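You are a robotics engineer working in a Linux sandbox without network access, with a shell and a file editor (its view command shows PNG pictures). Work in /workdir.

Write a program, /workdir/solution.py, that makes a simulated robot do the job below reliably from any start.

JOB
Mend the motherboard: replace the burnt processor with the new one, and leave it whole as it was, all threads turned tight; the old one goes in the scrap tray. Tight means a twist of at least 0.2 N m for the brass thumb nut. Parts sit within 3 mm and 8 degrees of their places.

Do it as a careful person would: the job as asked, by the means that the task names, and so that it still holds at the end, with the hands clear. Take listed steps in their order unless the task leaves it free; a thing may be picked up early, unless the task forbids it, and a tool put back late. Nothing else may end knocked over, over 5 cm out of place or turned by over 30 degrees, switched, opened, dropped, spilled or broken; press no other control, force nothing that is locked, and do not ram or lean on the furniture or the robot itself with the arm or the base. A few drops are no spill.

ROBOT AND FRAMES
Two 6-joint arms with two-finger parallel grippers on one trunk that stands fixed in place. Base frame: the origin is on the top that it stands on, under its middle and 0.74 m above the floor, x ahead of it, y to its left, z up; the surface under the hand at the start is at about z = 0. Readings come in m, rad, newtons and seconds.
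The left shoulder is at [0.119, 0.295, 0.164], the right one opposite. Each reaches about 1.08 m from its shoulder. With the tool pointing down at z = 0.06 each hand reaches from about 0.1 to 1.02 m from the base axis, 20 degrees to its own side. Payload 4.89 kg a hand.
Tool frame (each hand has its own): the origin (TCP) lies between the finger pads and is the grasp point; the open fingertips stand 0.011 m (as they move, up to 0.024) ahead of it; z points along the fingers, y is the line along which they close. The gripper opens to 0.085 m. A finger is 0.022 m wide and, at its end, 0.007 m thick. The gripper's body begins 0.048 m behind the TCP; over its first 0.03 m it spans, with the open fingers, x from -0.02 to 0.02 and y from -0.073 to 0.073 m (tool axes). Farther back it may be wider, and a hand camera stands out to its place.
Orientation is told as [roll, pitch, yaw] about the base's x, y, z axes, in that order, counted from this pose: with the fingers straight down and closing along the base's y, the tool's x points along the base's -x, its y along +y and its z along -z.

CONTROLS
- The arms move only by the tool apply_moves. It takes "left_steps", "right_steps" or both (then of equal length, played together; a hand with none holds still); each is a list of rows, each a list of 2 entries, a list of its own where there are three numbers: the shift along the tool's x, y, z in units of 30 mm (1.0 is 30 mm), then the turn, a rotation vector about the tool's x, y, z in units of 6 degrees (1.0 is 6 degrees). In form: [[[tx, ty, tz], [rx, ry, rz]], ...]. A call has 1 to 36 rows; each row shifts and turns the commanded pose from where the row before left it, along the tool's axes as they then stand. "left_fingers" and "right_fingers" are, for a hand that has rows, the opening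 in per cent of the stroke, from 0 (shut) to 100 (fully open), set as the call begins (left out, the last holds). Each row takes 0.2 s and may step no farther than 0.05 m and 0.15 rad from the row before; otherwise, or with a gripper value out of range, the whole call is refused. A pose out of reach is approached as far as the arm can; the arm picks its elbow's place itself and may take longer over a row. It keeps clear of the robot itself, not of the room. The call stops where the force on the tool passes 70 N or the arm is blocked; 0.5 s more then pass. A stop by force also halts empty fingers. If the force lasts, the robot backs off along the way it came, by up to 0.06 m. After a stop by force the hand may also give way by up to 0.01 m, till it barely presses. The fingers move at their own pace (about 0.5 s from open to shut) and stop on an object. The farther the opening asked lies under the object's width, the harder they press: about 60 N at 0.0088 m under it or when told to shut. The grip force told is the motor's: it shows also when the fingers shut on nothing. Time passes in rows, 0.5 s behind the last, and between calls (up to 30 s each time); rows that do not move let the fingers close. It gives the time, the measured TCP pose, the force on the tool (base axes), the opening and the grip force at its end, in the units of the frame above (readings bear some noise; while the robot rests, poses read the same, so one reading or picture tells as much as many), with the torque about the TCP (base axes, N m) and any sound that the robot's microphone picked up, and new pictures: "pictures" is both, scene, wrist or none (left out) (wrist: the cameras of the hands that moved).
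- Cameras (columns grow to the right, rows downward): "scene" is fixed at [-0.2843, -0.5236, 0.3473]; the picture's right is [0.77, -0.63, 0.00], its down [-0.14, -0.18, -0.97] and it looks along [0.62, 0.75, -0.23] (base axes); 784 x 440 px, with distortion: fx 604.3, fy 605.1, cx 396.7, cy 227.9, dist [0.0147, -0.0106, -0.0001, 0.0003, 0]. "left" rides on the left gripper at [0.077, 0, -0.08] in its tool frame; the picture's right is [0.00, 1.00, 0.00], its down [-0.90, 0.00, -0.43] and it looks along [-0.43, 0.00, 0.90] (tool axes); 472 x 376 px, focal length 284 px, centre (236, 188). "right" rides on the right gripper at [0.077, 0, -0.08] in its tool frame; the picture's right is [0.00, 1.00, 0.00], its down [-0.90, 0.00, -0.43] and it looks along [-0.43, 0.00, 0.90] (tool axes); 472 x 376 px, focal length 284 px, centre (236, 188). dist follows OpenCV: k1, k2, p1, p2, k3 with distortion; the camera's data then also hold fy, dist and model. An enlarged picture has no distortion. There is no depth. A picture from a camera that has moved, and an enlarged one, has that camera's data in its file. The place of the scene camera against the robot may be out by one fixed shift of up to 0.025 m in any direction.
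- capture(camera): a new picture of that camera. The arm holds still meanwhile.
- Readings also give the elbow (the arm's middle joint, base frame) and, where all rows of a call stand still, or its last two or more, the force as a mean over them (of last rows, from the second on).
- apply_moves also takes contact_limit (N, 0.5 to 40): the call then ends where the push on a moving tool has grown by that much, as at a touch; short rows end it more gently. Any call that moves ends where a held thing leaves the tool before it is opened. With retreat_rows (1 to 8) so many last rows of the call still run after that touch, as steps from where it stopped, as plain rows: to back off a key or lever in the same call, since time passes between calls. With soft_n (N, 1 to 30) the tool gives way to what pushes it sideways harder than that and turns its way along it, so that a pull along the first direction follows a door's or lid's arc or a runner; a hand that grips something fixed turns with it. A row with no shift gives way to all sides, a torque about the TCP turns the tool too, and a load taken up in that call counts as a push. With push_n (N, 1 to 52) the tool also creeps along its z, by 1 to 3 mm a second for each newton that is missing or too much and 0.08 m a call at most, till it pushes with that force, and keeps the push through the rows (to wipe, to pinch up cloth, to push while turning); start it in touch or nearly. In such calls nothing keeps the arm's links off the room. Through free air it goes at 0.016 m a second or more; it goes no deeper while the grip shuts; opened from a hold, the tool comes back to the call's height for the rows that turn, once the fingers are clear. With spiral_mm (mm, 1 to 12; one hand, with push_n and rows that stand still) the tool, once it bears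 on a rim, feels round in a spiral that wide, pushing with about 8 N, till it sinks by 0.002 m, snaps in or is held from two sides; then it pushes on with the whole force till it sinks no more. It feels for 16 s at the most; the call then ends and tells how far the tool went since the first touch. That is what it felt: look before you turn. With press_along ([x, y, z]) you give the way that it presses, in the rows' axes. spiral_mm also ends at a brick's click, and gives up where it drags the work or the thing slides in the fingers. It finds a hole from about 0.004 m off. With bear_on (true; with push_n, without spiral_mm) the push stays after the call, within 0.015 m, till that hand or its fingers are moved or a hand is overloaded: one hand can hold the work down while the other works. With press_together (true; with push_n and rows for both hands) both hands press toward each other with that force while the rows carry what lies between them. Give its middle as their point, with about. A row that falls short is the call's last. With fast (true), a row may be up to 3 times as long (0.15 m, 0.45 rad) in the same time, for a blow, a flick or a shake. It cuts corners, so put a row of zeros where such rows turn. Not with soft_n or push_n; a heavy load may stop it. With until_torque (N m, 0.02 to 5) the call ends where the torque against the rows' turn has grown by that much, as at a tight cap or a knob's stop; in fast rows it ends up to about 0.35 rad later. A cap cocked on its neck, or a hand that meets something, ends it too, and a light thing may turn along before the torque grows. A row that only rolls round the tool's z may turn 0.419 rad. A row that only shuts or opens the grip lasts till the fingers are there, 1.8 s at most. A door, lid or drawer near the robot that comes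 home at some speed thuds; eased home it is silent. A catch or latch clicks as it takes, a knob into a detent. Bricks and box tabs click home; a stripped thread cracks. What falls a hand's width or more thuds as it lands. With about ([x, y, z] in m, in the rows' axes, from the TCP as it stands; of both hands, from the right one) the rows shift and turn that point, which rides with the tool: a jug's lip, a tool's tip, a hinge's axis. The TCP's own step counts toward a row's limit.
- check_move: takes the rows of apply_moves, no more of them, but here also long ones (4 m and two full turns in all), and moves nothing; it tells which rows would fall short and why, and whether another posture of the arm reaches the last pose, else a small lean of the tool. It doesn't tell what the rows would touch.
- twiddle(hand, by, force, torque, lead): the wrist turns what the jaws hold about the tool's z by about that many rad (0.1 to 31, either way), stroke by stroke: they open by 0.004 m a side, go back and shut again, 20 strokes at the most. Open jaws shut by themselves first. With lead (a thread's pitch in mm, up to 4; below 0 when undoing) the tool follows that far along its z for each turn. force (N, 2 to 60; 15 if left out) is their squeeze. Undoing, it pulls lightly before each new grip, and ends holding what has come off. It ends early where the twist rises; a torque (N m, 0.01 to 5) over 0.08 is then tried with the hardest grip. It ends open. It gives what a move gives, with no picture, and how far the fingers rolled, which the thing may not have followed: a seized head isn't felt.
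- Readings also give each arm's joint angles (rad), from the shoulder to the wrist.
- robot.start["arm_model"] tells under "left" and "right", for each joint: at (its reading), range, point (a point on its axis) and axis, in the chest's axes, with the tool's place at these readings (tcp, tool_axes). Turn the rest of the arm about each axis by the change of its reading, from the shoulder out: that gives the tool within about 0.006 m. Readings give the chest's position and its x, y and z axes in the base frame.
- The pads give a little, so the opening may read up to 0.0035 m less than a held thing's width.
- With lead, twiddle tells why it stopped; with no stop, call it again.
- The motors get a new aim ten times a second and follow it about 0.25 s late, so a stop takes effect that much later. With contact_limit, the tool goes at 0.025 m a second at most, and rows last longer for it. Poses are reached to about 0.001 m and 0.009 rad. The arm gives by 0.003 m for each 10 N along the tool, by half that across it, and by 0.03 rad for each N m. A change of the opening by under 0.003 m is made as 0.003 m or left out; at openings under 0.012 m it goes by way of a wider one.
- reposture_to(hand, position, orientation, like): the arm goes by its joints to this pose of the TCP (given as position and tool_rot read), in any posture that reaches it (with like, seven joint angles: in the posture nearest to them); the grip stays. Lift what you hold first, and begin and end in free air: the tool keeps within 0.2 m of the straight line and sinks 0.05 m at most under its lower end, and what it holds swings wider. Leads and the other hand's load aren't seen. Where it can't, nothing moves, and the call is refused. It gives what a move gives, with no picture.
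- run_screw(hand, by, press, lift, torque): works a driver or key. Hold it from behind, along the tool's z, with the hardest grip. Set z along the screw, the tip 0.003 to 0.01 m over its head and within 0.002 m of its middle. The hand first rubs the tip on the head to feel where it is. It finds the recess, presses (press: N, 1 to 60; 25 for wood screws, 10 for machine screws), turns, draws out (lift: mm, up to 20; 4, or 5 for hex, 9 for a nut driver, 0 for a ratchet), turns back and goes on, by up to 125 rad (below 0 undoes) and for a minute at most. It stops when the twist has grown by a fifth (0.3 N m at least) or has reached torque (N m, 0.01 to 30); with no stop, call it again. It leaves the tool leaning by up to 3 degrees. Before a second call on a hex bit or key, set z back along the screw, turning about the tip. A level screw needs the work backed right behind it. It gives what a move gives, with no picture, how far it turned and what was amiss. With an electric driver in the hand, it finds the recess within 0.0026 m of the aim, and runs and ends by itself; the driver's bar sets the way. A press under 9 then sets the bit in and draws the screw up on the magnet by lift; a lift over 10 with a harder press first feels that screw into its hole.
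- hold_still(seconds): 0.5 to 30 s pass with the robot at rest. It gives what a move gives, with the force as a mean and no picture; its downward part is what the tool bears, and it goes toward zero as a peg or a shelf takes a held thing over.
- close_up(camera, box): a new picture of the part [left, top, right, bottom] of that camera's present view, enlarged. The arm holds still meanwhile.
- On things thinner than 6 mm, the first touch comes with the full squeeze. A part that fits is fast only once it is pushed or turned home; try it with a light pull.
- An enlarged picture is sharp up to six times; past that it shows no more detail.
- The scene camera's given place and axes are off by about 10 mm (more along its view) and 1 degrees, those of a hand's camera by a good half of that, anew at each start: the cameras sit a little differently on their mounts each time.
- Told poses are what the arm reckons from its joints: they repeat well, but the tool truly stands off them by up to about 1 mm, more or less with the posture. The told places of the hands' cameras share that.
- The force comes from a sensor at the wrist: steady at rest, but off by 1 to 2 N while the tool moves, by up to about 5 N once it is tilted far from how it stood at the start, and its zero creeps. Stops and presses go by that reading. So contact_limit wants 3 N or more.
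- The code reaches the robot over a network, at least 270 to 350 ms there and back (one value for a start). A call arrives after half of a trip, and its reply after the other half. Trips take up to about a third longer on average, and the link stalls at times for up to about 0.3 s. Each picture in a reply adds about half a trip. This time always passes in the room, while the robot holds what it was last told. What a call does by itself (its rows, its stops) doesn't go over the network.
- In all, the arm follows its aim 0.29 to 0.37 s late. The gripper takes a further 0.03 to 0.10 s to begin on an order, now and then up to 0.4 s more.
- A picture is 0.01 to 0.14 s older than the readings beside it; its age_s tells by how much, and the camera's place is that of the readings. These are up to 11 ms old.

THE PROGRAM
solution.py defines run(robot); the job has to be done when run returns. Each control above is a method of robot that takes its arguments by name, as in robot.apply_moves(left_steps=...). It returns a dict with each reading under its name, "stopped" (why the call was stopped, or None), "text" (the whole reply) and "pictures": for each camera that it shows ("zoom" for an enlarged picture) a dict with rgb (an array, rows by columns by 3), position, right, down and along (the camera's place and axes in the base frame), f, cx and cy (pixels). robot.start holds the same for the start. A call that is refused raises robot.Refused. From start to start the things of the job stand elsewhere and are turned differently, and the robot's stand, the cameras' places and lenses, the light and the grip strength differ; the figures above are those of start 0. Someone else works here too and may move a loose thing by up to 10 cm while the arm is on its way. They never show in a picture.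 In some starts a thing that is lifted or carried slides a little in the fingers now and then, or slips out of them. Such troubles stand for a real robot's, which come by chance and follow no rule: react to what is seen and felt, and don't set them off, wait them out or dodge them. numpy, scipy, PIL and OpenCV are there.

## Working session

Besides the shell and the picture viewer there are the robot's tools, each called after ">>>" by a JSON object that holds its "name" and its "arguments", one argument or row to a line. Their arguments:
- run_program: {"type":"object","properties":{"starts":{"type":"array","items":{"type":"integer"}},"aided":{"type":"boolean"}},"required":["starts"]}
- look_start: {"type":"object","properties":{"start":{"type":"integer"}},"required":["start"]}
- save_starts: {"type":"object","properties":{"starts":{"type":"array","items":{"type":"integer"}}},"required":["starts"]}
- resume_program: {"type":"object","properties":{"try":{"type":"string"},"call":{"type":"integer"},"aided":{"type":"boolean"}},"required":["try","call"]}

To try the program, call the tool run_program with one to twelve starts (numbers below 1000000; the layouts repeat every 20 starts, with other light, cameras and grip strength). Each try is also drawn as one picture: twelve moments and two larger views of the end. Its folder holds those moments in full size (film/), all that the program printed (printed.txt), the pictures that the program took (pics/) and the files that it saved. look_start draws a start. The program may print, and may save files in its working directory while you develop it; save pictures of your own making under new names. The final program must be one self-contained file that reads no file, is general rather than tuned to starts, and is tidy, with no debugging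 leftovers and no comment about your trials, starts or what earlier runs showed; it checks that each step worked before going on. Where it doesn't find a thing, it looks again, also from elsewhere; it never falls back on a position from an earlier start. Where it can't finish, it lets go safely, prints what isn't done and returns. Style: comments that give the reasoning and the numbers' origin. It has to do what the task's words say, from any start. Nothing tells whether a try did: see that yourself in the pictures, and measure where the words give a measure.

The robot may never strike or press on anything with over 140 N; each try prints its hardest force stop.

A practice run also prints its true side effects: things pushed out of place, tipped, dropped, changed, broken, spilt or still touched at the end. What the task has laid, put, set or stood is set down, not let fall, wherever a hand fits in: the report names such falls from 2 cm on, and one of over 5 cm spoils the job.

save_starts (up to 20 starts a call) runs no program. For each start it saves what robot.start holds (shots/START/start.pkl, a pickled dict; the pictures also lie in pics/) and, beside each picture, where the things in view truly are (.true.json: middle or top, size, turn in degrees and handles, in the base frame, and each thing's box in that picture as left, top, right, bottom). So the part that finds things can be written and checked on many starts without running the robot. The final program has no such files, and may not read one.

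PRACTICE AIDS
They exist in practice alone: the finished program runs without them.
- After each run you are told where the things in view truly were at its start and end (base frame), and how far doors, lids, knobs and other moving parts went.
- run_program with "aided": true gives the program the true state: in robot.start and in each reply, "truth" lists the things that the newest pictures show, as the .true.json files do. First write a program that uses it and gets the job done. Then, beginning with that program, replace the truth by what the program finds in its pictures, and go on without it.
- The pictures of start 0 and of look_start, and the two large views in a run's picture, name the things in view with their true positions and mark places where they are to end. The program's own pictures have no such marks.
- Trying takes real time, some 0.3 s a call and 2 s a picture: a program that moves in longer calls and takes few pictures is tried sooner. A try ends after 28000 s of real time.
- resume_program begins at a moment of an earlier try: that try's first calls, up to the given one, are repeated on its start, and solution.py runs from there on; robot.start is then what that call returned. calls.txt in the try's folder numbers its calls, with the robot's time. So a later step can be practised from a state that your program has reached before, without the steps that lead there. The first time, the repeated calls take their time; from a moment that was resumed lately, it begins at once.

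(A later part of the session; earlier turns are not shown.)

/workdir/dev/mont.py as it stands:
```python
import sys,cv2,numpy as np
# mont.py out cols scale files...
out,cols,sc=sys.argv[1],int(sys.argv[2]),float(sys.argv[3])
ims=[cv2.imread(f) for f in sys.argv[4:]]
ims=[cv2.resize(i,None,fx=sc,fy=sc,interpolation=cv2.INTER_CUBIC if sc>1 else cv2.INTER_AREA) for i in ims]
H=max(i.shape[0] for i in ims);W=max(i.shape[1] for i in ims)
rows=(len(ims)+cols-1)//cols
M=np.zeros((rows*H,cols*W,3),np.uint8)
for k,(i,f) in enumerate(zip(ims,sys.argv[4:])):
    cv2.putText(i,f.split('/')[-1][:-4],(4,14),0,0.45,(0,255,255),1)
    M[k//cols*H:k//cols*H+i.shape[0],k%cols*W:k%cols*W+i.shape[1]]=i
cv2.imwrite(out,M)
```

>>> {"name": "run_program", "arguments": {
  "starts": [0,2,4,5,7,9,10,12,16,17],
  "aided": true
}}

```text
start 0: the program ran to its end; ended at 38 s after 20 calls; force stops 0; side effects: none; picture: runs/012_start0/film.png
truly, at the start (base frame, m): new processor middle [0.105, -0.071, 0.019], turned -55.0 degrees; heat sink middle [0.165, 0.15, 0.044], turned -90.0 degrees; clamp bar middle [0.165, 0.15, 0.06], turned -90.0 degrees; brass thumb nut middle [0.165, 0.2, 0.073], turned -90.0 degrees; brass thumb nut middle [0.165, 0.1, 0.073], turned -90.0 degrees; cooling fan middle [0.165, 0.15, 0.083], turned -90.0 degrees; cooler leaflet middle [0.414, 0.262, 0.133], turned -86.0 degrees
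truly, at the end (base frame, m): new processor middle [0.105, -0.071, 0.019], turned -55.0 degrees; heat sink middle [0.165, 0.15, 0.044], turned -90.0 degrees; clamp bar middle [0.165, 0.15, 0.06], turned -90.0 degrees; brass thumb nut middle [0.165, 0.2, 0.073], turned -90.0 degrees; brass thumb nut middle [0.165, 0.1, 0.073], turned -90.0 degrees; cooling fan middle [0.165, 0.15, 0.083], turned -90.0 degrees; pink pad middle [0.105, -0.071, 0.008], turned -55.0 degrees; cooler leaflet middle [0.414, 0.262, 0.133], turned -86.0 degrees
   3.5 l go [0.45 0.2  0.5 ] | p [0.4489 0.1997 0.5003] rot [ 0.2 -0.1  0. ] f [-0.1  0.4  0. ] m [-0.05 -0.01 -0.02] gap 0.0853 grip 0.1 q [0.21 1.24 1.17 0.21] |  
   8.3 r go [ 0.42 -0.52  0.4 ] | p [ 0.4198 -0.5198  0.3996] rot [ 0.2 -0.2 89.9] f [0.2 0.3 0.4] m [-0.04  0.03 -0.02] gap 0.0853 grip 0.0 q [-0.64  1.7   1.37 -2.21] |  
  11.5 r go [ 0.3  -0.22  0.4 ] | p [ 0.2997 -0.2199  0.3999] rot [ 0.1  0.  89.8] f [ 0.  -0.1 -0.2] m [0.03 0.01 0.  ] gap 0.0853 grip 0.1 q [ 0.25  1.79  1.31 -1.32] |  
  14.1 r go [0.28 0.   0.38] | p [0.2804 0.0005 0.3799] rot [ 0.1  0.  89.8] f [ 0.2 -0.4  0.1] m [0.05 0.01 0.  ] gap 0.0853 grip 0.0 q [ 0.8   1.57  1.48 -0.77] |  
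  18.1 r go [0.155 0.15  0.17 ] | p [0.1551 0.1507 0.1698] rot [  0.1   0.  180. ] f [ 0.3 -0.6  0. ] m [ 0.1   0.05 -0.03] gap 0.0853 grip 0.0 q [ 1.17  1.74  2.   -1.97] |  
  22.1 r go [0.175 0.17  0.2  ] | p [0.1753 0.1701 0.2006] rot [-0.2 -0.1 89.9] f [ 0.   0.  -0.5] m [ 0.    0.02 -0.02] gap 0.0853 grip 0.1 q [ 1.15  1.63  1.91 -0.42] |  
  26.2 r go [0.195 0.15  0.17 ] | p [0.1952 0.1507 0.1707] rot [0.2 0.  0. ] f [-0.2  0.   0.6] m [ 0.01 -0.05 -0.01] gap 0.0853 grip 0.1 q [1.11 1.73 2.   1.11] |  
  30.2 r go [0.175 0.13  0.2  ] | p [0.1752 0.1306 0.2004] rot [  0.2   0.2 -90.1] f [-0.2 -0.5  0.4] m [ 0.08  0.   -0.02] gap 0.0853 grip 0.0 q [1.12 1.75 1.94 2.7 ] |  
  37.5 r go [0.165 0.15  0.13 ] | p [0.1649 0.1504 0.1304] rot [ 0.1  0.1 90.1] f [-0.1 -0.4  0.5] m [ 0.07 -0.01 -0.01] gap 0.0853 grip 0.0 q [ 1.16  1.8   2.1  -0.42] |

start 2: the program ran to its end; ended at 41 s after 20 calls; force stops 0; side effects: none; picture: runs/012_start2/film.png
truly, at the start (base frame, m): new processor middle [0.029, -0.203, 0.019], turned -59.0 degrees; heat sink middle [0.165, -0.05, 0.044], turned -90.0 degrees; clamp bar middle [0.165, -0.05, 0.06], turned -90.0 degrees; brass thumb nut middle [0.165, 0.0, 0.073], turned -90.0 degrees; brass thumb nut middle [0.165, -0.1, 0.073], turned -90.0 degrees; cooling fan middle [0.165, -0.05, 0.083], turned -90.0 degrees; burnt processor middle [0.165, -0.05, 0.029], turned -90.0 degrees; scrap tray inside top [0.238, -0.237, 0.004], turned 80.0 degrees; cooler leaflet middle [0.497, -0.058, 0.133], turned -110.0 degrees; scrap tray middle [0.238, -0.237, 0.013], turned 80.0 degrees
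truly, at the end (base frame, m): new processor middle [0.029, -0.203, 0.019], turned -59.0 degrees; heat sink middle [0.165, -0.05, 0.044], turned -90.0 degrees; clamp bar middle [0.165, -0.05, 0.06], turned -90.0 degrees; brass thumb nut middle [0.165, 0.0, 0.073], turned -90.0 degrees; brass thumb nut middle [0.165, -0.1, 0.073], turned -90.0 degrees; cooling fan middle [0.165, -0.05, 0.083], turned -90.0 degrees; burnt processor middle [0.165, -0.05, 0.029], turned -90.0 degrees; scrap tray inside top [0.238, -0.237, 0.004], turned 80.0 degrees; scrap tray middle [0.238, -0.237, 0.013], turned 80.0 degrees; pink pad middle [0.029, -0.203, 0.008], turned -59.0 degrees; cooler leaflet middle [0.497, -0.058, 0.133], turned -110.0 degrees
   3.9 l go [0.45 0.2  0.5 ] | p [0.4493 0.2    0.5   ] rot [-0.2  0.   0. ] f [ 0.4 -0.3  0.5] m [0.05 0.06 0.02] gap 0.0850 grip 0.0 q [0.21 1.25 1.17 0.21] |  
   9.2 r go [ 0.42 -0.52  0.4 ] | p [ 0.4201 -0.5199  0.4002] rot [ 0.   0.  90.1] f [ 0.1  0.5 -0.7] m [-0.09  0.02 -0.03] gap 0.0850 grip 0.1 q [-0.64  1.7   1.38 -2.21] |  
  12.4 r go [ 0.3  -0.22  0.4 ] | p [ 0.2996 -0.2193  0.3998] rot [ 0.  0. 90.] f [ 0.7 -0.1  0.1] m [ 0.03  0.08 -0.03] gap 0.0850 grip 0.1 q [ 0.25  1.79  1.31 -1.32] |  
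  15.2 r go [0.28 0.   0.38] | p [0.2796 0.0004 0.3796] rot [ 0.1  0.  90. ] f [0.6 0.9 0.1] m [-0.13  0.07 -0.01] gap 0.0850 grip 0.0 q [ 0.8   1.57  1.48 -0.77] |  
  19.4 r go [ 0.155 -0.05   0.17 ] | p [ 0.1549 -0.05    0.17  ] rot [  0.2   0.  179.9] f [ 0.7  1.1 -0.6] m [-0.17  0.1  -0.02] gap 0.0850 grip 0.0 q [ 0.96  2.24  2.   -2.18] |  
  23.7 r go [ 0.175 -0.03   0.2  ] | p [ 0.1752 -0.0299  0.2001] rot [ 0.   0.1 90. ] f [ 0.7  0.1 -0.2] m [-0.02  0.09 -0.03] gap 0.0850 grip 0.1 q [ 0.95  2.13  1.93 -0.62] |  
  27.9 r go [ 0.195 -0.05   0.17 ] | p [ 0.1948 -0.0494  0.1697] rot [0.  0.2 0.1] f [0.2 0.9 0.1] m [-0.13  0.03 -0.01] gap 0.0850 grip 0.0 q [0.87 2.21 2.01 0.87] |  
  32.2 r go [ 0.175 -0.07   0.2  ] | p [ 0.1755 -0.0699  0.1999] rot [  0.1   0.1 -90. ] f [ 0.2  0.9 -0.4] m [-0.1   0.02 -0.03] gap 0.0850 grip 0.0 q [0.88 2.21 1.91 2.45] |  
  39.8 r go [ 0.165 -0.05   0.13 ] | p [ 0.1649 -0.0495  0.1295] rot [-0.1  0.  90.1] f [0.1 0.7 0. ] m [-0.1   0.   -0.01] gap 0.0850 grip 0.1 q [ 0.94  2.3   2.14 -0.63] |

start 4: the program ran to its end; ended at 38 s after 20 calls; force stops 0; side effects: none; picture: runs/012_start4/film.png
truly, at the start (base frame, m): new processor middle [0.063, -0.121, 0.019], turned -81.0 degrees; heat sink middle [0.165, 0.05, 0.044], turned -90.0 degrees; clamp bar middle [0.165, 0.05, 0.06], turned -90.0 degrees; brass thumb nut middle [0.165, 0.1, 0.073], turned -90.0 degrees; brass thumb nut middle [0.165, 0.0, 0.073], turned -90.0 degrees; cooling fan middle [0.165, 0.05, 0.083], turned -90.0 degrees; scrap tray inside top [0.25, -0.22, 0.004], turned -90.0 degrees; cooler leaflet middle [0.454, 0.13, 0.133], turned -86.0 degrees
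truly, at the end (base frame, m): new processor middle [0.063, -0.121, 0.019], turned -81.0 degrees; heat sink middle [0.165, 0.05, 0.044], turned -90.0 degrees; clamp bar middle [0.165, 0.05, 0.06], turned -90.0 degrees; brass thumb nut middle [0.165, 0.1, 0.073], turned -90.0 degrees; brass thumb nut middle [0.165, 0.0, 0.073], turned -90.0 degrees; cooling fan middle [0.165, 0.05, 0.083], turned -90.0 degrees; scrap tray inside top [0.25, -0.22, 0.004], turned -90.0 degrees; pink pad middle [0.063, -0.121, 0.008], turned -81.0 degrees; cooler leaflet middle [0.454, 0.13, 0.133], turned -86.0 degrees; scrap tray middle [0.25, -0.22, 0.013], turned -90.0 degrees
   3.6 l go [0.45 0.2  0.5 ] | p [0.45   0.2    0.4999] rot [-0.1 -0.1  0.1] f [ 0.6 -0.3  0. ] m [0.06 0.07 0.02] gap 0.0851 grip 0.1 q [0.21 1.25 1.17 0.21] |  
   8.4 r go [ 0.42 -0.52  0.4 ] | p [ 0.4194 -0.5203  0.3994] rot [-0.2 -0.1 89.7] f [ 0.2  0.5 -0.2] m [-0.05  0.04  0.  ] gap 0.0851 grip 0.0 q [-0.64  1.71  1.38 -2.21] |  
  11.5 r go [ 0.3  -0.22  0.4 ] | p [ 0.2999 -0.22    0.3994] rot [-0.2  0.  89.6] f [ 0.   0.1 -0.4] m [ 0.   -0.02  0.  ] gap 0.0851 grip 0.2 q [ 0.25  1.79  1.31 -1.31] |  
  14.1 r go [0.28 0.   0.38] | p [0.2802 0.0004 0.3796] rot [-0.2  0.  89.7] f [ 0.  -0.1 -0.2] m [0.02 0.   0.  ] gap 0.0851 grip 0.1 q [ 0.8   1.57  1.48 -0.76] |  
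  18.1 r go [0.155 0.05  0.17 ] | p [0.1558 0.0507 0.1703] rot [  0.1  -0.1 179.8] f [ 0.4 -0.1 -0.6] m [0.03 0.06 0.  ] gap 0.0851 grip 0.1 q [ 1.09  2.01  2.04 -2.05] |  
  22.1 r go [0.175 0.07  0.2  ] | p [0.1757 0.07   0.1995] rot [ 0.  -0.2 89.9] f [-0.6  0.2 -0.4] m [-0.03 -0.09 -0.01] gap 0.0851 grip 0.1 q [ 1.07  1.91  1.96 -0.5 ] |  
  26.0 r go [0.195 0.05  0.17 ] | p [0.1949 0.0507 0.1703] rot [ 0.  -0.1  0. ] f [ 0.1  0.5 -0.1] m [-0.06  0.02  0.  ] gap 0.0851 grip 0.0 q [1.02 1.99 2.04 1.02] |  
  29.9 r go [0.175 0.03  0.2  ] | p [0.1754 0.0309 0.2001] rot [ -0.1   0.2 -90.1] f [ 0.1  0.5 -0.4] m [-0.05  0.01 -0.01] gap 0.0851 grip 0.0 q [1.03 2.   1.96 2.6 ] |  
  37.2 r go [0.165 0.05  0.13 ] | p [0.1655 0.0509 0.1305] rot [ 0.1  0.  89.9] f [ 0.  -0.1  0. ] m [ 0.02  0.01 -0.01] gap 0.0851 grip 0.1 q [ 1.07  2.07  2.15 -0.5 ] |

start 5: the program ran to its end; ended at 38 s after 20 calls; force stops 0; side effects: none; picture: runs/012_start5/film.png
truly, at the start (base frame, m): heat sink middle [0.165, -0.05, 0.044], turned -90.0 degrees; clamp bar middle [0.165, -0.05, 0.06], turned -90.0 degrees; brass thumb nut middle [0.165, 0.0, 0.073], turned -90.0 degrees; brass thumb nut middle [0.165, -0.1, 0.073], turned -90.0 degrees; cooling fan middle [0.165, -0.05, 0.083], turned -90.0 degrees; burnt processor middle [0.165, -0.05, 0.029], turned -90.0 degrees; scrap tray inside top [0.25, -0.32, 0.004], turned -90.0 degrees; cooler leaflet middle [0.468, -0.057, 0.133], turned -96.0 degrees
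truly, at the end (base frame, m): heat sink middle [0.165, -0.05, 0.044], turned -90.0 degrees; clamp bar middle [0.165, -0.05, 0.06], turned -90.0 degrees; brass thumb nut middle [0.165, 0.0, 0.073], turned -90.0 degrees; brass thumb nut middle [0.165, -0.1, 0.073], turned -90.0 degrees; cooling fan middle [0.165, -0.05, 0.083], turned -90.0 degrees; burnt processor middle [0.165, -0.05, 0.029], turned -90.0 degrees; scrap tray inside top [0.25, -0.32, 0.004], turned -90.0 degrees; pink pad middle [0.017, -0.188, 0.008], turned -76.0 degrees; cooler leaflet middle [0.468, -0.057, 0.133], turned -96.0 degrees; scrap tray middle [0.25, -0.32, 0.013], turned -90.0 degrees
   3.4 l go [0.45 0.2  0.5 ] | p [0.4495 0.2003 0.5002] rot [-0.2 -0.1  0. ] f [ 0.7  0.3 -0.4] m [ 0.    0.12 -0.01] gap 0.0853 grip 0.1 q [0.21 1.25 1.17 0.21] |  
   8.2 r go [ 0.42 -0.52  0.4 ] | p [ 0.4197 -0.5204  0.3999] rot [ 0.1  0.  89.9] f [ 0.  -0.6 -0.1] m [0.09 0.   0.  ] gap 0.0853 grip 0.0 q [-0.64  1.7   1.38 -2.21] |  
  11.4 r go [ 0.3  -0.22  0.4 ] | p [ 0.2995 -0.2206  0.3997] rot [ 0.1  0.1 89.8] f [-0.2 -0.9  0. ] m [ 0.13 -0.04 -0.01] gap 0.0853 grip 0.0 q [ 0.25  1.79  1.31 -1.32] |  
  14.1 r go [0.28 0.   0.38] | p [ 0.2796 -0.0003  0.3794] rot [ 0.1  0.1 89.9] f [-0.1 -0.7 -0.4] m [ 0.1  -0.03 -0.01] gap 0.0853 grip 0.1 q [ 0.8   1.57  1.48 -0.77] |  
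  18.1 r go [ 0.155 -0.05   0.17 ] | p [ 0.1548 -0.0509  0.17  ] rot [  0.3  -0.1 179.9] f [-0.6 -0.6  0.7] m [ 0.08 -0.07  0.02] gap 0.0853 grip 0.0 q [ 0.96  2.24  2.   -2.18] |  
  22.2 r go [ 0.175 -0.03   0.2  ] | p [ 0.1747 -0.0308  0.1999] rot [ 0.1  0.1 90. ] f [-0.6 -0.6 -0.1] m [ 0.08 -0.08  0.  ] gap 0.0853 grip 0.1 q [ 0.95  2.13  1.93 -0.62] |  
  26.2 r go [ 0.195 -0.05   0.17 ] | p [ 0.1947 -0.051   0.1699] rot [0.2 0.3 0. ] f [-0.4  0.1  0.5] m [-0.03 -0.06  0.01] gap 0.0853 grip 0.0 q [0.87 2.22 2.01 0.87] |  
  30.3 r go [ 0.175 -0.07   0.2  ] | p [ 0.1746 -0.0706  0.1999] rot [  0.1   0.  -90. ] f [-0.5 -0.2 -0.2] m [ 0.03 -0.07 -0.01] gap 0.0853 grip 0.1 q [0.88 2.21 1.9  2.45] |  
  37.8 r go [ 0.165 -0.05   0.13 ] | p [ 0.1647 -0.0506  0.1297] rot [ 0.1  0.2 90.1] f [-0.2 -0.9  0.4] m [ 0.13 -0.04  0.01] gap 0.0853 grip 0.0 q [ 0.94  2.3   2.13 -0.63] |

start 7: the program ran to its end; ended at 40 s after 20 calls; force stops 0; side effects: none; picture: runs/012_start7/film.png
truly, at the start (base frame, m): new processor middle [0.008, -0.202, 0.019], turned -125.0 degrees; heat sink middle [0.165, -0.05, 0.044], turned -90.0 degrees; clamp bar middle [0.165, -0.05, 0.06], turned -90.0 degrees; brass thumb nut middle [0.165, 0.0, 0.073], turned -90.0 degrees; brass thumb nut middle [0.165, -0.1, 0.073], turned -90.0 degrees; cooling fan middle [0.165, -0.05, 0.083], turned -90.0 degrees; cooler leaflet middle [0.405, 0.067, 0.133], turned -82.0 degrees
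truly, at the end (base frame, m): new processor middle [0.008, -0.202, 0.019], turned -125.0 degrees; heat sink middle [0.165, -0.05, 0.044], turned -90.0 degrees; clamp bar middle [0.165, -0.05, 0.06], turned -90.0 degrees; brass thumb nut middle [0.165, 0.0, 0.073], turned -90.0 degrees; brass thumb nut middle [0.165, -0.1, 0.073], turned -90.0 degrees; cooling fan middle [0.165, -0.05, 0.083], turned -90.0 degrees; scrap tray inside top [0.25, -0.32, 0.004], turned -90.0 degrees; pink pad middle [0.008, -0.202, 0.008], turned -125.0 degrees; cooler leaflet middle [0.405, 0.067, 0.133], turned -82.0 degrees; scrap tray middle [0.25, -0.32, 0.013], turned -90.0 degrees
   3.8 l go [0.45 0.2  0.5 ] | p [0.4493 0.2002 0.5   ] rot [-0.2  0.   0. ] f [-0.2 -0.4 -0.4] m [ 0.07 -0.03 -0.01] gap 0.0851 grip 0.0 q [0.21 1.25 1.17 0.21] |  
   8.7 r go [ 0.42 -0.52  0.4 ] | p [ 0.4199 -0.5198  0.3999] rot [-0.1  0.  90. ] f [ 0.4 -0.3 -0.4] m [0.04 0.04 0.01] gap 0.0851 grip 0.0 q [-0.64  1.7   1.38 -2.21] |  
  12.2 r go [ 0.3  -0.22  0.4 ] | p [ 0.2997 -0.22    0.3994] rot [-0.2  0.1 89.9] f [-0.1  0.2 -0.3] m [-0.03 -0.02  0.01] gap 0.0851 grip 0.1 q [ 0.25  1.79  1.31 -1.32] |  
  15.0 r go [0.28 0.   0.38] | p [0.2801 0.0003 0.3793] rot [ 0.1  0.1 89.9] f [ 0.5 -0.6 -0.5] m [0.09 0.07 0.  ] gap 0.0851 grip 0.0 q [ 0.8   1.57  1.48 -0.77] |  
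  19.1 r go [ 0.155 -0.05   0.17 ] | p [ 0.1548 -0.0505  0.17  ] rot [  0.1   0.  179.9] f [0.8 0.4 0.4] m [-0.06  0.12  0.03] gap 0.0851 grip 0.3 q [ 0.96  2.24  2.   -2.18] |  
  23.3 r go [ 0.175 -0.03   0.2  ] | p [ 0.175  -0.0298  0.1995] rot [ 0.  -0.1 90.2] f [-0.2  0.1 -0.4] m [-0.01 -0.03  0.  ] gap 0.0851 grip 0.0 q [ 0.95  2.13  1.94 -0.63] |  
  27.6 r go [ 0.195 -0.05   0.17 ] | p [ 0.1943 -0.0498  0.17  ] rot [ 0.1 -0.1  0.2] f [0.3 0.7 0.2] m [-0.1   0.05  0.01] gap 0.0851 grip 0.0 q [0.87 2.22 2.02 0.87] |  
  31.8 r go [ 0.175 -0.07   0.2  ] | p [ 0.1746 -0.0702  0.2   ] rot [  0.2  -0.1 -90. ] f [ 0.1  0.4 -0.5] m [-0.06  0.02  0.  ] gap 0.0851 grip 0.1 q [0.88 2.21 1.9  2.46] |  
  39.6 r go [ 0.165 -0.05   0.13 ] | p [ 0.1648 -0.05    0.1298] rot [-0.1  0.  90. ] f [-0.5 -0.4  0.2] m [ 0.05 -0.05  0.  ] gap 0.0851 grip 0.0 q [ 0.94  2.31  2.14 -0.63] |

start 9: the program ran to its end; ended at 42 s after 20 calls; force stops 0; side effects: none; picture: runs/012_start9/film.png
truly, at the start (base frame, m): new processor middle [0.12, -0.001, 0.019], turned -72.0 degrees; heat sink middle [0.165, 0.15, 0.044], turned -90.0 degrees; clamp bar middle [0.165, 0.15, 0.06], turned -90.0 degrees; brass thumb nut middle [0.165, 0.2, 0.073], turned -90.0 degrees; brass thumb nut middle [0.165, 0.1, 0.073], turned -90.0 degrees; cooling fan middle [0.165, 0.15, 0.083], turned -90.0 degrees; scrap tray inside top [0.25, -0.12, 0.004], turned -90.0 degrees; cooler leaflet middle [0.486, 0.268, 0.133], turned -99.0 degrees
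truly, at the end (base frame, m): new processor middle [0.12, -0.001, 0.019], turned -72.0 degrees; heat sink middle [0.165, 0.15, 0.044], turned -90.0 degrees; clamp bar middle [0.165, 0.15, 0.06], turned -90.0 degrees; brass thumb nut middle [0.165, 0.2, 0.073], turned -90.0 degrees; brass thumb nut middle [0.165, 0.1, 0.073], turned -90.0 degrees; cooling fan middle [0.165, 0.15, 0.083], turned -90.0 degrees; scrap tray inside top [0.25, -0.12, 0.004], turned -90.0 degrees; pink pad middle [0.12, -0.001, 0.008], turned -72.0 degrees; scrap tray middle [0.25, -0.12, 0.013], turned -90.0 degrees; cooler leaflet middle [0.486, 0.268, 0.133], turned -99.0 degrees
   4.2 l go [0.45 0.2  0.5 ] | p [0.4498 0.2002 0.4998] rot [ 0.2 -0.1  0. ] f [0.3 0.6 0.2] m [-0.09  0.06  0.01] gap 0.0852 grip 0.1 q [0.21 1.24 1.17 0.21] |  
  10.0 r go [ 0.42 -0.52  0.4 ] | p [ 0.4193 -0.5202  0.4001] rot [ 0.1  0.  90.1] f [-0.1  0.5  0.2] m [-0.07 -0.02  0.  ] gap 0.0852 grip 0.0 q [-0.64  1.7   1.38 -2.21] |  
  13.4 r go [ 0.3  -0.22  0.4 ] | p [ 0.2989 -0.2197  0.4001] rot [ 0.1  0.  90.1] f [ 0.4 -0.1  0.2] m [0.01 0.03 0.01] gap 0.0852 grip 0.1 q [ 0.25  1.79  1.31 -1.32] |  
  16.2 r go [0.28 0.   0.38] | p [0.2795 0.0008 0.3802] rot [ 0.2  0.1 90.1] f [ 0.2 -0.2  0.2] m [0.02 0.01 0.01] gap 0.0852 grip 0.1 q [ 0.8   1.56  1.48 -0.77] |  
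  20.5 r go [0.155 0.15  0.17 ] | p [0.1548 0.1496 0.1698] rot [  -0.1    0.  -180. ] f [-0.3 -0.2  0.6] m [ 0.03 -0.05  0.01] gap 0.0852 grip 0.0 q [ 1.17  1.75  2.   -1.97] |  
  24.7 r go [0.175 0.17  0.2  ] | p [0.1751 0.17   0.1993] rot [-0.2  0.  90.1] f [-0.3 -0.1  0.4] m [ 0.   -0.05 -0.01] gap 0.0852 grip 0.0 q [ 1.15  1.64  1.92 -0.42] |  
  29.0 r go [0.195 0.15  0.17 ] | p [0.1946 0.1501 0.17  ] rot [-0.1  0.   0.1] f [0.1 0.2 0.6] m [-0.05  0.    0.01] gap 0.0852 grip 0.1 q [1.11 1.72 1.99 1.11] |  
  33.2 r go [0.175 0.13  0.2  ] | p [0.175  0.1301 0.2001] rot [  0.    0.2 -89.9] f [0.1 0.5 0.1] m [-0.08  0.   -0.01] gap 0.0852 grip 0.1 q [1.12 1.75 1.94 2.69] |  
  41.0 r go [0.165 0.15  0.13 ] | p [0.1648 0.1501 0.1302] rot [ 0.   0.3 89.9] f [0.  0.3 0.5] m [-0.05  0.    0.02] gap 0.0852 grip 0.0 q [ 1.16  1.8   2.09 -0.41] |

start 10: the program ran to its end; ended at 37 s after 20 calls; force stops 0; side effects: none; picture: runs/012_start10/film.png
truly, at the start (base frame, m): new processor middle [0.06, -0.121, 0.019], turned -57.0 degrees; heat sink middle [0.165, 0.05, 0.044], turned -90.0 degrees; clamp bar middle [0.165, 0.05, 0.06], turned -90.0 degrees; brass thumb nut middle [0.165, 0.1, 0.073], turned -90.0 degrees; brass thumb nut middle [0.165, 0.0, 0.073], turned -90.0 degrees; cooling fan middle [0.165, 0.05, 0.083], turned -90.0 degrees; scrap tray inside top [0.25, -0.22, 0.004], turned -90.0 degrees; cooler leaflet middle [0.387, 0.16, 0.133], turned -88.0 degrees
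truly, at the end (base frame, m): new processor middle [0.06, -0.121, 0.019], turned -57.0 degrees; heat sink middle [0.165, 0.05, 0.044], turned -90.0 degrees; clamp bar middle [0.165, 0.05, 0.06], turned -90.0 degrees; brass thumb nut middle [0.165, 0.1, 0.073], turned -90.0 degrees; brass thumb nut middle [0.165, 0.0, 0.073], turned -90.0 degrees; cooling fan middle [0.165, 0.05, 0.083], turned -90.0 degrees; scrap tray inside top [0.25, -0.22, 0.004], turned -90.0 degrees; pink pad middle [0.06, -0.121, 0.008], turned -57.0 degrees; cooler leaflet middle [0.387, 0.16, 0.133], turned -88.0 degrees; scrap tray middle [0.25, -0.22, 0.013], turned -90.0 degrees
   2.7 l go [0.45 0.2  0.5 ] | p [0.4496 0.2003 0.5006] rot [-0.2 -0.1  0. ] f [-0.3 -0.9 -0.1] m [ 0.16 -0.04  0.01] gap 0.0853 grip 0.0 q [0.21 1.24 1.17 0.21] |  
   7.5 r go [ 0.42 -0.52  0.4 ] | p [ 0.4195 -0.5195  0.3998] rot [-0.2 -0.2 89.7] f [ 0.6  0.  -0.2] m [0.01 0.07 0.  ] gap 0.0853 grip 0.1 q [-0.64  1.7   1.38 -2.21] |  
  10.7 r go [ 0.3  -0.22  0.4 ] | p [ 0.2998 -0.2198  0.3999] rot [-0.2  0.1 89.9] f [ 0.5 -0.2 -0.6] m [0.04 0.07 0.  ] gap 0.0853 grip 0.0 q [ 0.26  1.79  1.31 -1.32] |  
  13.2 r go [0.28 0.   0.38] | p [0.28   0.0003 0.38  ] rot [-0.2  0.1 90. ] f [ 0.4 -0.3 -0.3] m [ 0.04  0.05 -0.01] gap 0.0853 grip 0.0 q [ 0.8   1.57  1.48 -0.77] |  
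  17.1 r go [0.155 0.05  0.17 ] | p [0.1549 0.0499 0.1703] rot [ -0.2   0.2 180. ] f [0.4 0.2 0.1] m [-0.02  0.05 -0.01] gap 0.0853 grip 0.1 q [ 1.09  2.02  2.04 -2.05] |  
  21.1 r go [0.175 0.07  0.2  ] | p [0.1753 0.0701 0.2001] rot [-0.2 -0.1 90. ] f [ 0.2 -0.1 -0.3] m [ 0.02  0.01 -0.02] gap 0.0853 grip 0.0 q [ 1.07  1.9   1.96 -0.5 ] |  
  25.0 r go [0.195 0.05  0.17 ] | p [0.1953 0.05   0.1703] rot [-0.1 -0.1  0.1] f [0.1 0.6 0. ] m [-0.09  0.05  0.01] gap 0.0853 grip 0.0 q [1.01 1.99 2.04 1.01] |  
  28.9 r go [0.175 0.03  0.2  ] | p [0.1756 0.0302 0.2002] rot [  0.1   0.  -90. ] f [ 0.6  1.  -0.8] m [-0.12  0.07 -0.01] gap 0.0853 grip 0.1 q [1.03 2.   1.96 2.6 ] |  
  36.2 r go [0.165 0.05  0.13 ] | p [0.1653 0.0503 0.1296] rot [ 0.  -0.2 89.9] f [0.5 0.  0.1] m [0.01 0.07 0.  ] gap 0.0853 grip 0.1 q [ 1.07  2.07  2.16 -0.5 ] |

start 12: the program ran to its end; ended at 39 s after 20 calls; force stops 0; side effects: none; picture: runs/012_start12/film.png
truly, at the start (base frame, m): new processor middle [0.066, -0.118, 0.019], turned -99.0 degrees; heat sink middle [0.165, 0.05, 0.044], turned -90.0 degrees; clamp bar middle [0.165, 0.05, 0.06], turned -90.0 degrees; brass thumb nut middle [0.165, 0.1, 0.073], turned -90.0 degrees; brass thumb nut middle [0.165, 0.0, 0.073], turned -90.0 degrees; cooling fan middle [0.165, 0.05, 0.083], turned -90.0 degrees; cooler leaflet middle [0.398, 0.162, 0.133], turned -97.0 degrees
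truly, at the end (base frame, m): heat sink middle [0.165, 0.05, 0.044], turned -90.0 degrees; clamp bar middle [0.165, 0.05, 0.06], turned -90.0 degrees; brass thumb nut middle [0.165, 0.1, 0.073], turned -90.0 degrees; brass thumb nut middle [0.165, 0.0, 0.073], turned -90.0 degrees; cooling fan middle [0.165, 0.05, 0.083], turned -90.0 degrees; scrap tray inside top [0.25, -0.22, 0.004], turned -90.0 degrees; pink pad middle [0.066, -0.118, 0.008], turned -99.0 degrees; cooler leaflet middle [0.398, 0.162, 0.133], turned -97.0 degrees; scrap tray middle [0.25, -0.22, 0.013], turned -90.0 degrees
   3.3 l go [0.45 0.2  0.5 ] | p [0.45   0.2004 0.5003] rot [-0.1 -0.1  0.1] f [ 0.  -0.3  0.3] m [0.05 0.   0.01] gap 0.0853 grip 0.1 q [0.21 1.24 1.17 0.21] |  
   8.5 r go [ 0.42 -0.52  0.4 ] | p [ 0.4197 -0.5203  0.4002] rot [-0.1 -0.2 90.2] f [0.1 0.1 0. ] m [0.01 0.03 0.  ] gap 0.0853 grip 0.0 q [-0.64  1.7   1.38 -2.22] |  
  11.8 r go [ 0.3  -0.22  0.4 ] | p [ 0.2993 -0.2203  0.3996] rot [ 0.  -0.1 90.2] f [-0.2  0.1 -0.2] m [ 0.01 -0.04  0.  ] gap 0.0853 grip 0.0 q [ 0.25  1.79  1.31 -1.32] |  
  14.5 r go [0.28 0.   0.38] | p [0.2797 0.0003 0.3797] rot [ 0.  -0.1 90.2] f [-0.3 -0.3 -0.3] m [ 0.04 -0.05  0.01] gap 0.0853 grip 0.0 q [ 0.8   1.57  1.48 -0.77] |  
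  18.6 r go [0.155 0.05  0.17 ] | p [0.1548 0.0496 0.1698] rot [  0.2  -0.1 180. ] f [-0.2 -0.3  0. ] m [ 0.04 -0.02  0.02] gap 0.0853 grip 0.1 q [ 1.09  2.01  2.04 -2.05] |  
  22.8 r go [0.175 0.07  0.2  ] | p [0.1755 0.0698 0.2003] rot [ 0.1 -0.1 90. ] f [-0.3  0.  -0.4] m [-0.02 -0.04 -0.01] gap 0.0853 grip 0.1 q [ 1.07  1.9   1.96 -0.5 ] |  
  26.9 r go [0.195 0.05  0.17 ] | p [0.195  0.0501 0.1702] rot [0.1 0.  0. ] f [0.1 0.  0. ] m [-0.01  0.02  0.01] gap 0.0853 grip 0.1 q [1.01 1.99 2.04 1.01] |  
  31.0 r go [0.175 0.03  0.2  ] | p [0.1749 0.03   0.2009] rot [  0.1   0.  -90.1] f [ 0.1  0.4 -0.3] m [-0.05  0.01  0.  ] gap 0.0853 grip 0.1 q [1.03 2.   1.95 2.6 ] |  
  38.6 r go [0.165 0.05  0.13 ] | p [0.1648 0.0502 0.13  ] rot [ 0.   0.2 90.1] f [-0.1  0.   0.2] m [ 0.01 -0.02  0.  ] gap 0.0853 grip 0.1 q [ 1.07  2.07  2.15 -0.5 ] |

start 16: the program ran to its end; ended at 38 s after 20 calls; force stops 0; side effects: none; picture: runs/012_start16/film.png
truly, at the start (base frame, m): new processor middle [0.04, -0.11, 0.019], turned -118.0 degrees; heat sink middle [0.165, 0.1, 0.044], turned -90.0 degrees; clamp bar middle [0.165, 0.1, 0.06], turned -90.0 degrees; brass thumb nut middle [0.165, 0.15, 0.073], turned -90.0 degrees; brass thumb nut middle [0.165, 0.05, 0.073], turned -90.0 degrees; cooling fan middle [0.165, 0.1, 0.083], turned -90.0 degrees; scrap tray inside top [0.25, -0.17, 0.004], turned -90.0 degrees; cooler leaflet middle [0.488, 0.101, 0.133], turned -102.0 degrees; scrap tray middle [0.25, -0.17, 0.013], turned -90.0 degrees
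truly, at the end (base frame, m): new processor middle [0.04, -0.11, 0.019], turned -118.0 degrees; heat sink middle [0.165, 0.1, 0.044], turned -90.0 degrees; clamp bar middle [0.165, 0.1, 0.06], turned -90.0 degrees; brass thumb nut middle [0.165, 0.15, 0.073], turned -90.0 degrees; brass thumb nut middle [0.165, 0.05, 0.073], turned -90.0 degrees; cooling fan middle [0.165, 0.1, 0.083], turned -90.0 degrees; pink pad middle [0.04, -0.11, 0.008], turned -118.0 degrees; scrap tray middle [0.25, -0.17, 0.013], turned -90.0 degrees; cooler leaflet middle [0.488, 0.101, 0.133], turned -102.0 degrees
   2.8 l go [0.45 0.2  0.5 ] | p [0.4493 0.2001 0.4994] rot [ 0.1 -0.1  0. ] f [ 0.2  0.4 -0.6] m [-0.07  0.06  0.  ] gap 0.0851 grip 0.0 q [0.21 1.25 1.17 0.21] |  
   8.0 r go [ 0.42 -0.52  0.4 ] | p [ 0.4195 -0.5194  0.4003] rot [-0.1 -0.3 89.9] f [0.6 0.8 0.3] m [-0.11  0.09  0.  ] gap 0.0851 grip 0.1 q [-0.64  1.7   1.37 -2.21] |  
  11.2 r go [ 0.3  -0.22  0.4 ] | p [ 0.2997 -0.2195  0.3999] rot [-0.1  0.1 89.8] f [ 0.4 -0.2  0.6] m [0.02 0.04 0.01] gap 0.0851 grip 0.1 q [ 0.26  1.79  1.31 -1.31] |  
  13.8 r go [0.28 0.   0.38] | p [0.2797 0.001  0.3795] rot [-0.1  0.  89.8] f [ 0.3 -0.1  0.4] m [0.02 0.03 0.01] gap 0.0851 grip 0.0 q [ 0.8   1.57  1.48 -0.76] |  
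  17.8 r go [0.155 0.1   0.17 ] | p [0.1555 0.1006 0.17  ] rot [  0.3   0.1 180. ] f [ 0.8 -0.2  0.7] m [0.04 0.1  0.  ] gap 0.0851 grip 0.0 q [ 1.14  1.88  2.02 -2.  ] |  
  21.8 r go [0.175 0.12  0.2  ] | p [0.1754 0.1208 0.1996] rot [ 0.1  0.1 89.8] f [ 0.5 -0.4  0.5] m [ 0.04  0.06 -0.01] gap 0.0851 grip 0.1 q [ 1.12  1.77  1.94 -0.45] |  
  25.8 r go [0.195 0.1   0.17 ] | p [0.1954 0.1006 0.1697] rot [-0.1  0.1 -0.2] f [0.8 0.3 0.9] m [-0.06  0.1   0.01] gap 0.0851 grip 0.1 q [1.06 1.86 2.02 1.07] |  
  29.8 r go [0.175 0.08  0.2  ] | p [0.1752 0.0805 0.1997] rot [ -0.2  -0.1 -89.9] f [0.8 0.  0.3] m [0.01 0.12 0.  ] gap 0.0851 grip 0.1 q [1.08 1.87 1.95 2.65] |  
  37.2 r go [0.165 0.1   0.13 ] | p [0.1652 0.1005 0.1296] rot [-0.1  0.1 90. ] f [0.3 0.  0.8] m [0.   0.03 0.01] gap 0.0851 grip 0.1 q [ 1.12  1.94  2.13 -0.45] |

start 17: the program ran to its end; ended at 39 s after 20 calls; force stops 0; side effects: none; picture: runs/012_start17/film.png
truly, at the start (base frame, m): new processor middle [0.104, 0.0, 0.019], turned -71.0 degrees; heat sink middle [0.165, 0.15, 0.044], turned -90.0 degrees; clamp bar middle [0.165, 0.15, 0.06], turned -90.0 degrees; brass thumb nut middle [0.165, 0.2, 0.073], turned -90.0 degrees; brass thumb nut middle [0.165, 0.1, 0.073], turned -90.0 degrees; cooling fan middle [0.165, 0.15, 0.083], turned -90.0 degrees; scrap tray inside top [0.25, -0.12, 0.004], turned -90.0 degrees; cooler leaflet middle [0.496, 0.034, 0.133], turned -95.0 degrees; scrap tray middle [0.25, -0.12, 0.013], turned -90.0 degrees
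truly, at the end (base frame, m): new processor middle [0.104, 0.0, 0.019], turned -71.0 degrees; heat sink middle [0.165, 0.15, 0.044], turned -90.0 degrees; clamp bar middle [0.165, 0.15, 0.06], turned -90.0 degrees; brass thumb nut middle [0.165, 0.2, 0.073], turned -90.0 degrees; brass thumb nut middle [0.165, 0.1, 0.073], turned -90.0 degrees; cooling fan middle [0.165, 0.15, 0.083], turned -90.0 degrees; scrap tray inside top [0.25, -0.12, 0.004], turned -90.0 degrees; pink pad middle [0.104, 0.0, 0.008], turned -71.0 degrees; scrap tray middle [0.25, -0.12, 0.013], turned -90.0 degrees; cooler leaflet middle [0.496, 0.034, 0.133], turned -95.0 degrees
   4.1 l go [0.45 0.2  0.5 ] | p [0.449  0.2002 0.4999] rot [0.2 0.  0. ] f [-0.1 -0.3  0.4] m [0.02 0.01 0.02] gap 0.0851 grip 0.0 q [0.21 1.25 1.17 0.21] |  
   8.9 r go [ 0.42 -0.52  0.4 ] | p [ 0.4202 -0.5197  0.4009] rot [-0.2 -0.1 90.2] f [-0.5  0.3  0.3] m [-0.06 -0.06 -0.01] gap 0.0851 grip 0.1 q [-0.64  1.7   1.38 -2.22] |  
  12.2 r go [ 0.3  -0.22  0.4 ] | p [ 0.3003 -0.2197  0.4   ] rot [-0.2  0.  90.2] f [ 0.1  0.1 -0.1] m [-0.01 -0.01  0.  ] gap 0.0851 grip 0.1 q [ 0.25  1.79  1.31 -1.32] |  
  14.8 r go [0.28 0.   0.38] | p [0.2798 0.     0.3803] rot [-0.1  0.  90.2] f [-0.2 -0.1  0.2] m [ 0.   -0.03  0.  ] gap 0.0851 grip 0.1 q [ 0.8   1.57  1.48 -0.77] |  
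  18.9 r go [0.155 0.15  0.17 ] | p [0.1551 0.15   0.1698] rot [  0.    0.  179.8] f [0.1 0.  0.3] m [0.   0.01 0.  ] gap 0.0851 grip 0.2 q [ 1.17  1.75  2.   -1.97] |  
  23.0 r go [0.175 0.17  0.2  ] | p [0.1753 0.1697 0.1992] rot [ 0.   0.  90.1] f [-0.4  0.  -0.4] m [-0.02 -0.08 -0.01] gap 0.0851 grip 0.1 q [ 1.15  1.64  1.91 -0.42] |  
  27.1 r go [0.195 0.15  0.17 ] | p [0.1951 0.1501 0.1693] rot [0.1 0.1 0.1] f [-0.4  0.4  0.6] m [-0.09 -0.06  0.01] gap 0.0851 grip 0.2 q [1.11 1.73 2.   1.1 ] |  
  31.2 r go [0.175 0.13  0.2  ] | p [0.1749 0.1298 0.1998] rot [ -0.1   0.  -90.1] f [ 0.6  0.2 -0.2] m [-0.03  0.1  -0.01] gap 0.0851 grip 0.0 q [1.12 1.75 1.94 2.7 ] |  
  38.7 r go [0.165 0.15  0.13 ] | p [0.165  0.1494 0.1301] rot [-0.1  0.1 90.1] f [-0.2 -0.3  0.4] m [ 0.04 -0.03  0.02] gap 0.0851 grip 0.1 q [ 1.16  1.8   2.1  -0.42] |
```

```bash
cd /workdir; ls runs; grep -h '>>' runs/01[2-9]*/printed.txt runs/02*/printed.txt | cut -c1-200; python3 dev/mont.py pics/m.png 4 0.8 $(ls runs/*_start7/pics/*.png runs/*_start9/pics/*.png | grep -v 000_)
```

```text
002_start1
003_start2
004_start4
005_start4
006_start4
007_start4
008_start4
009_start4
010_start4
011_start17
012_start0
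012_start10
012_start12
012_start16
012_start17
012_start2
012_start4
012_start5
012_start7
012_start9grep: runs/02*/printed.txt: No such file or directory
```

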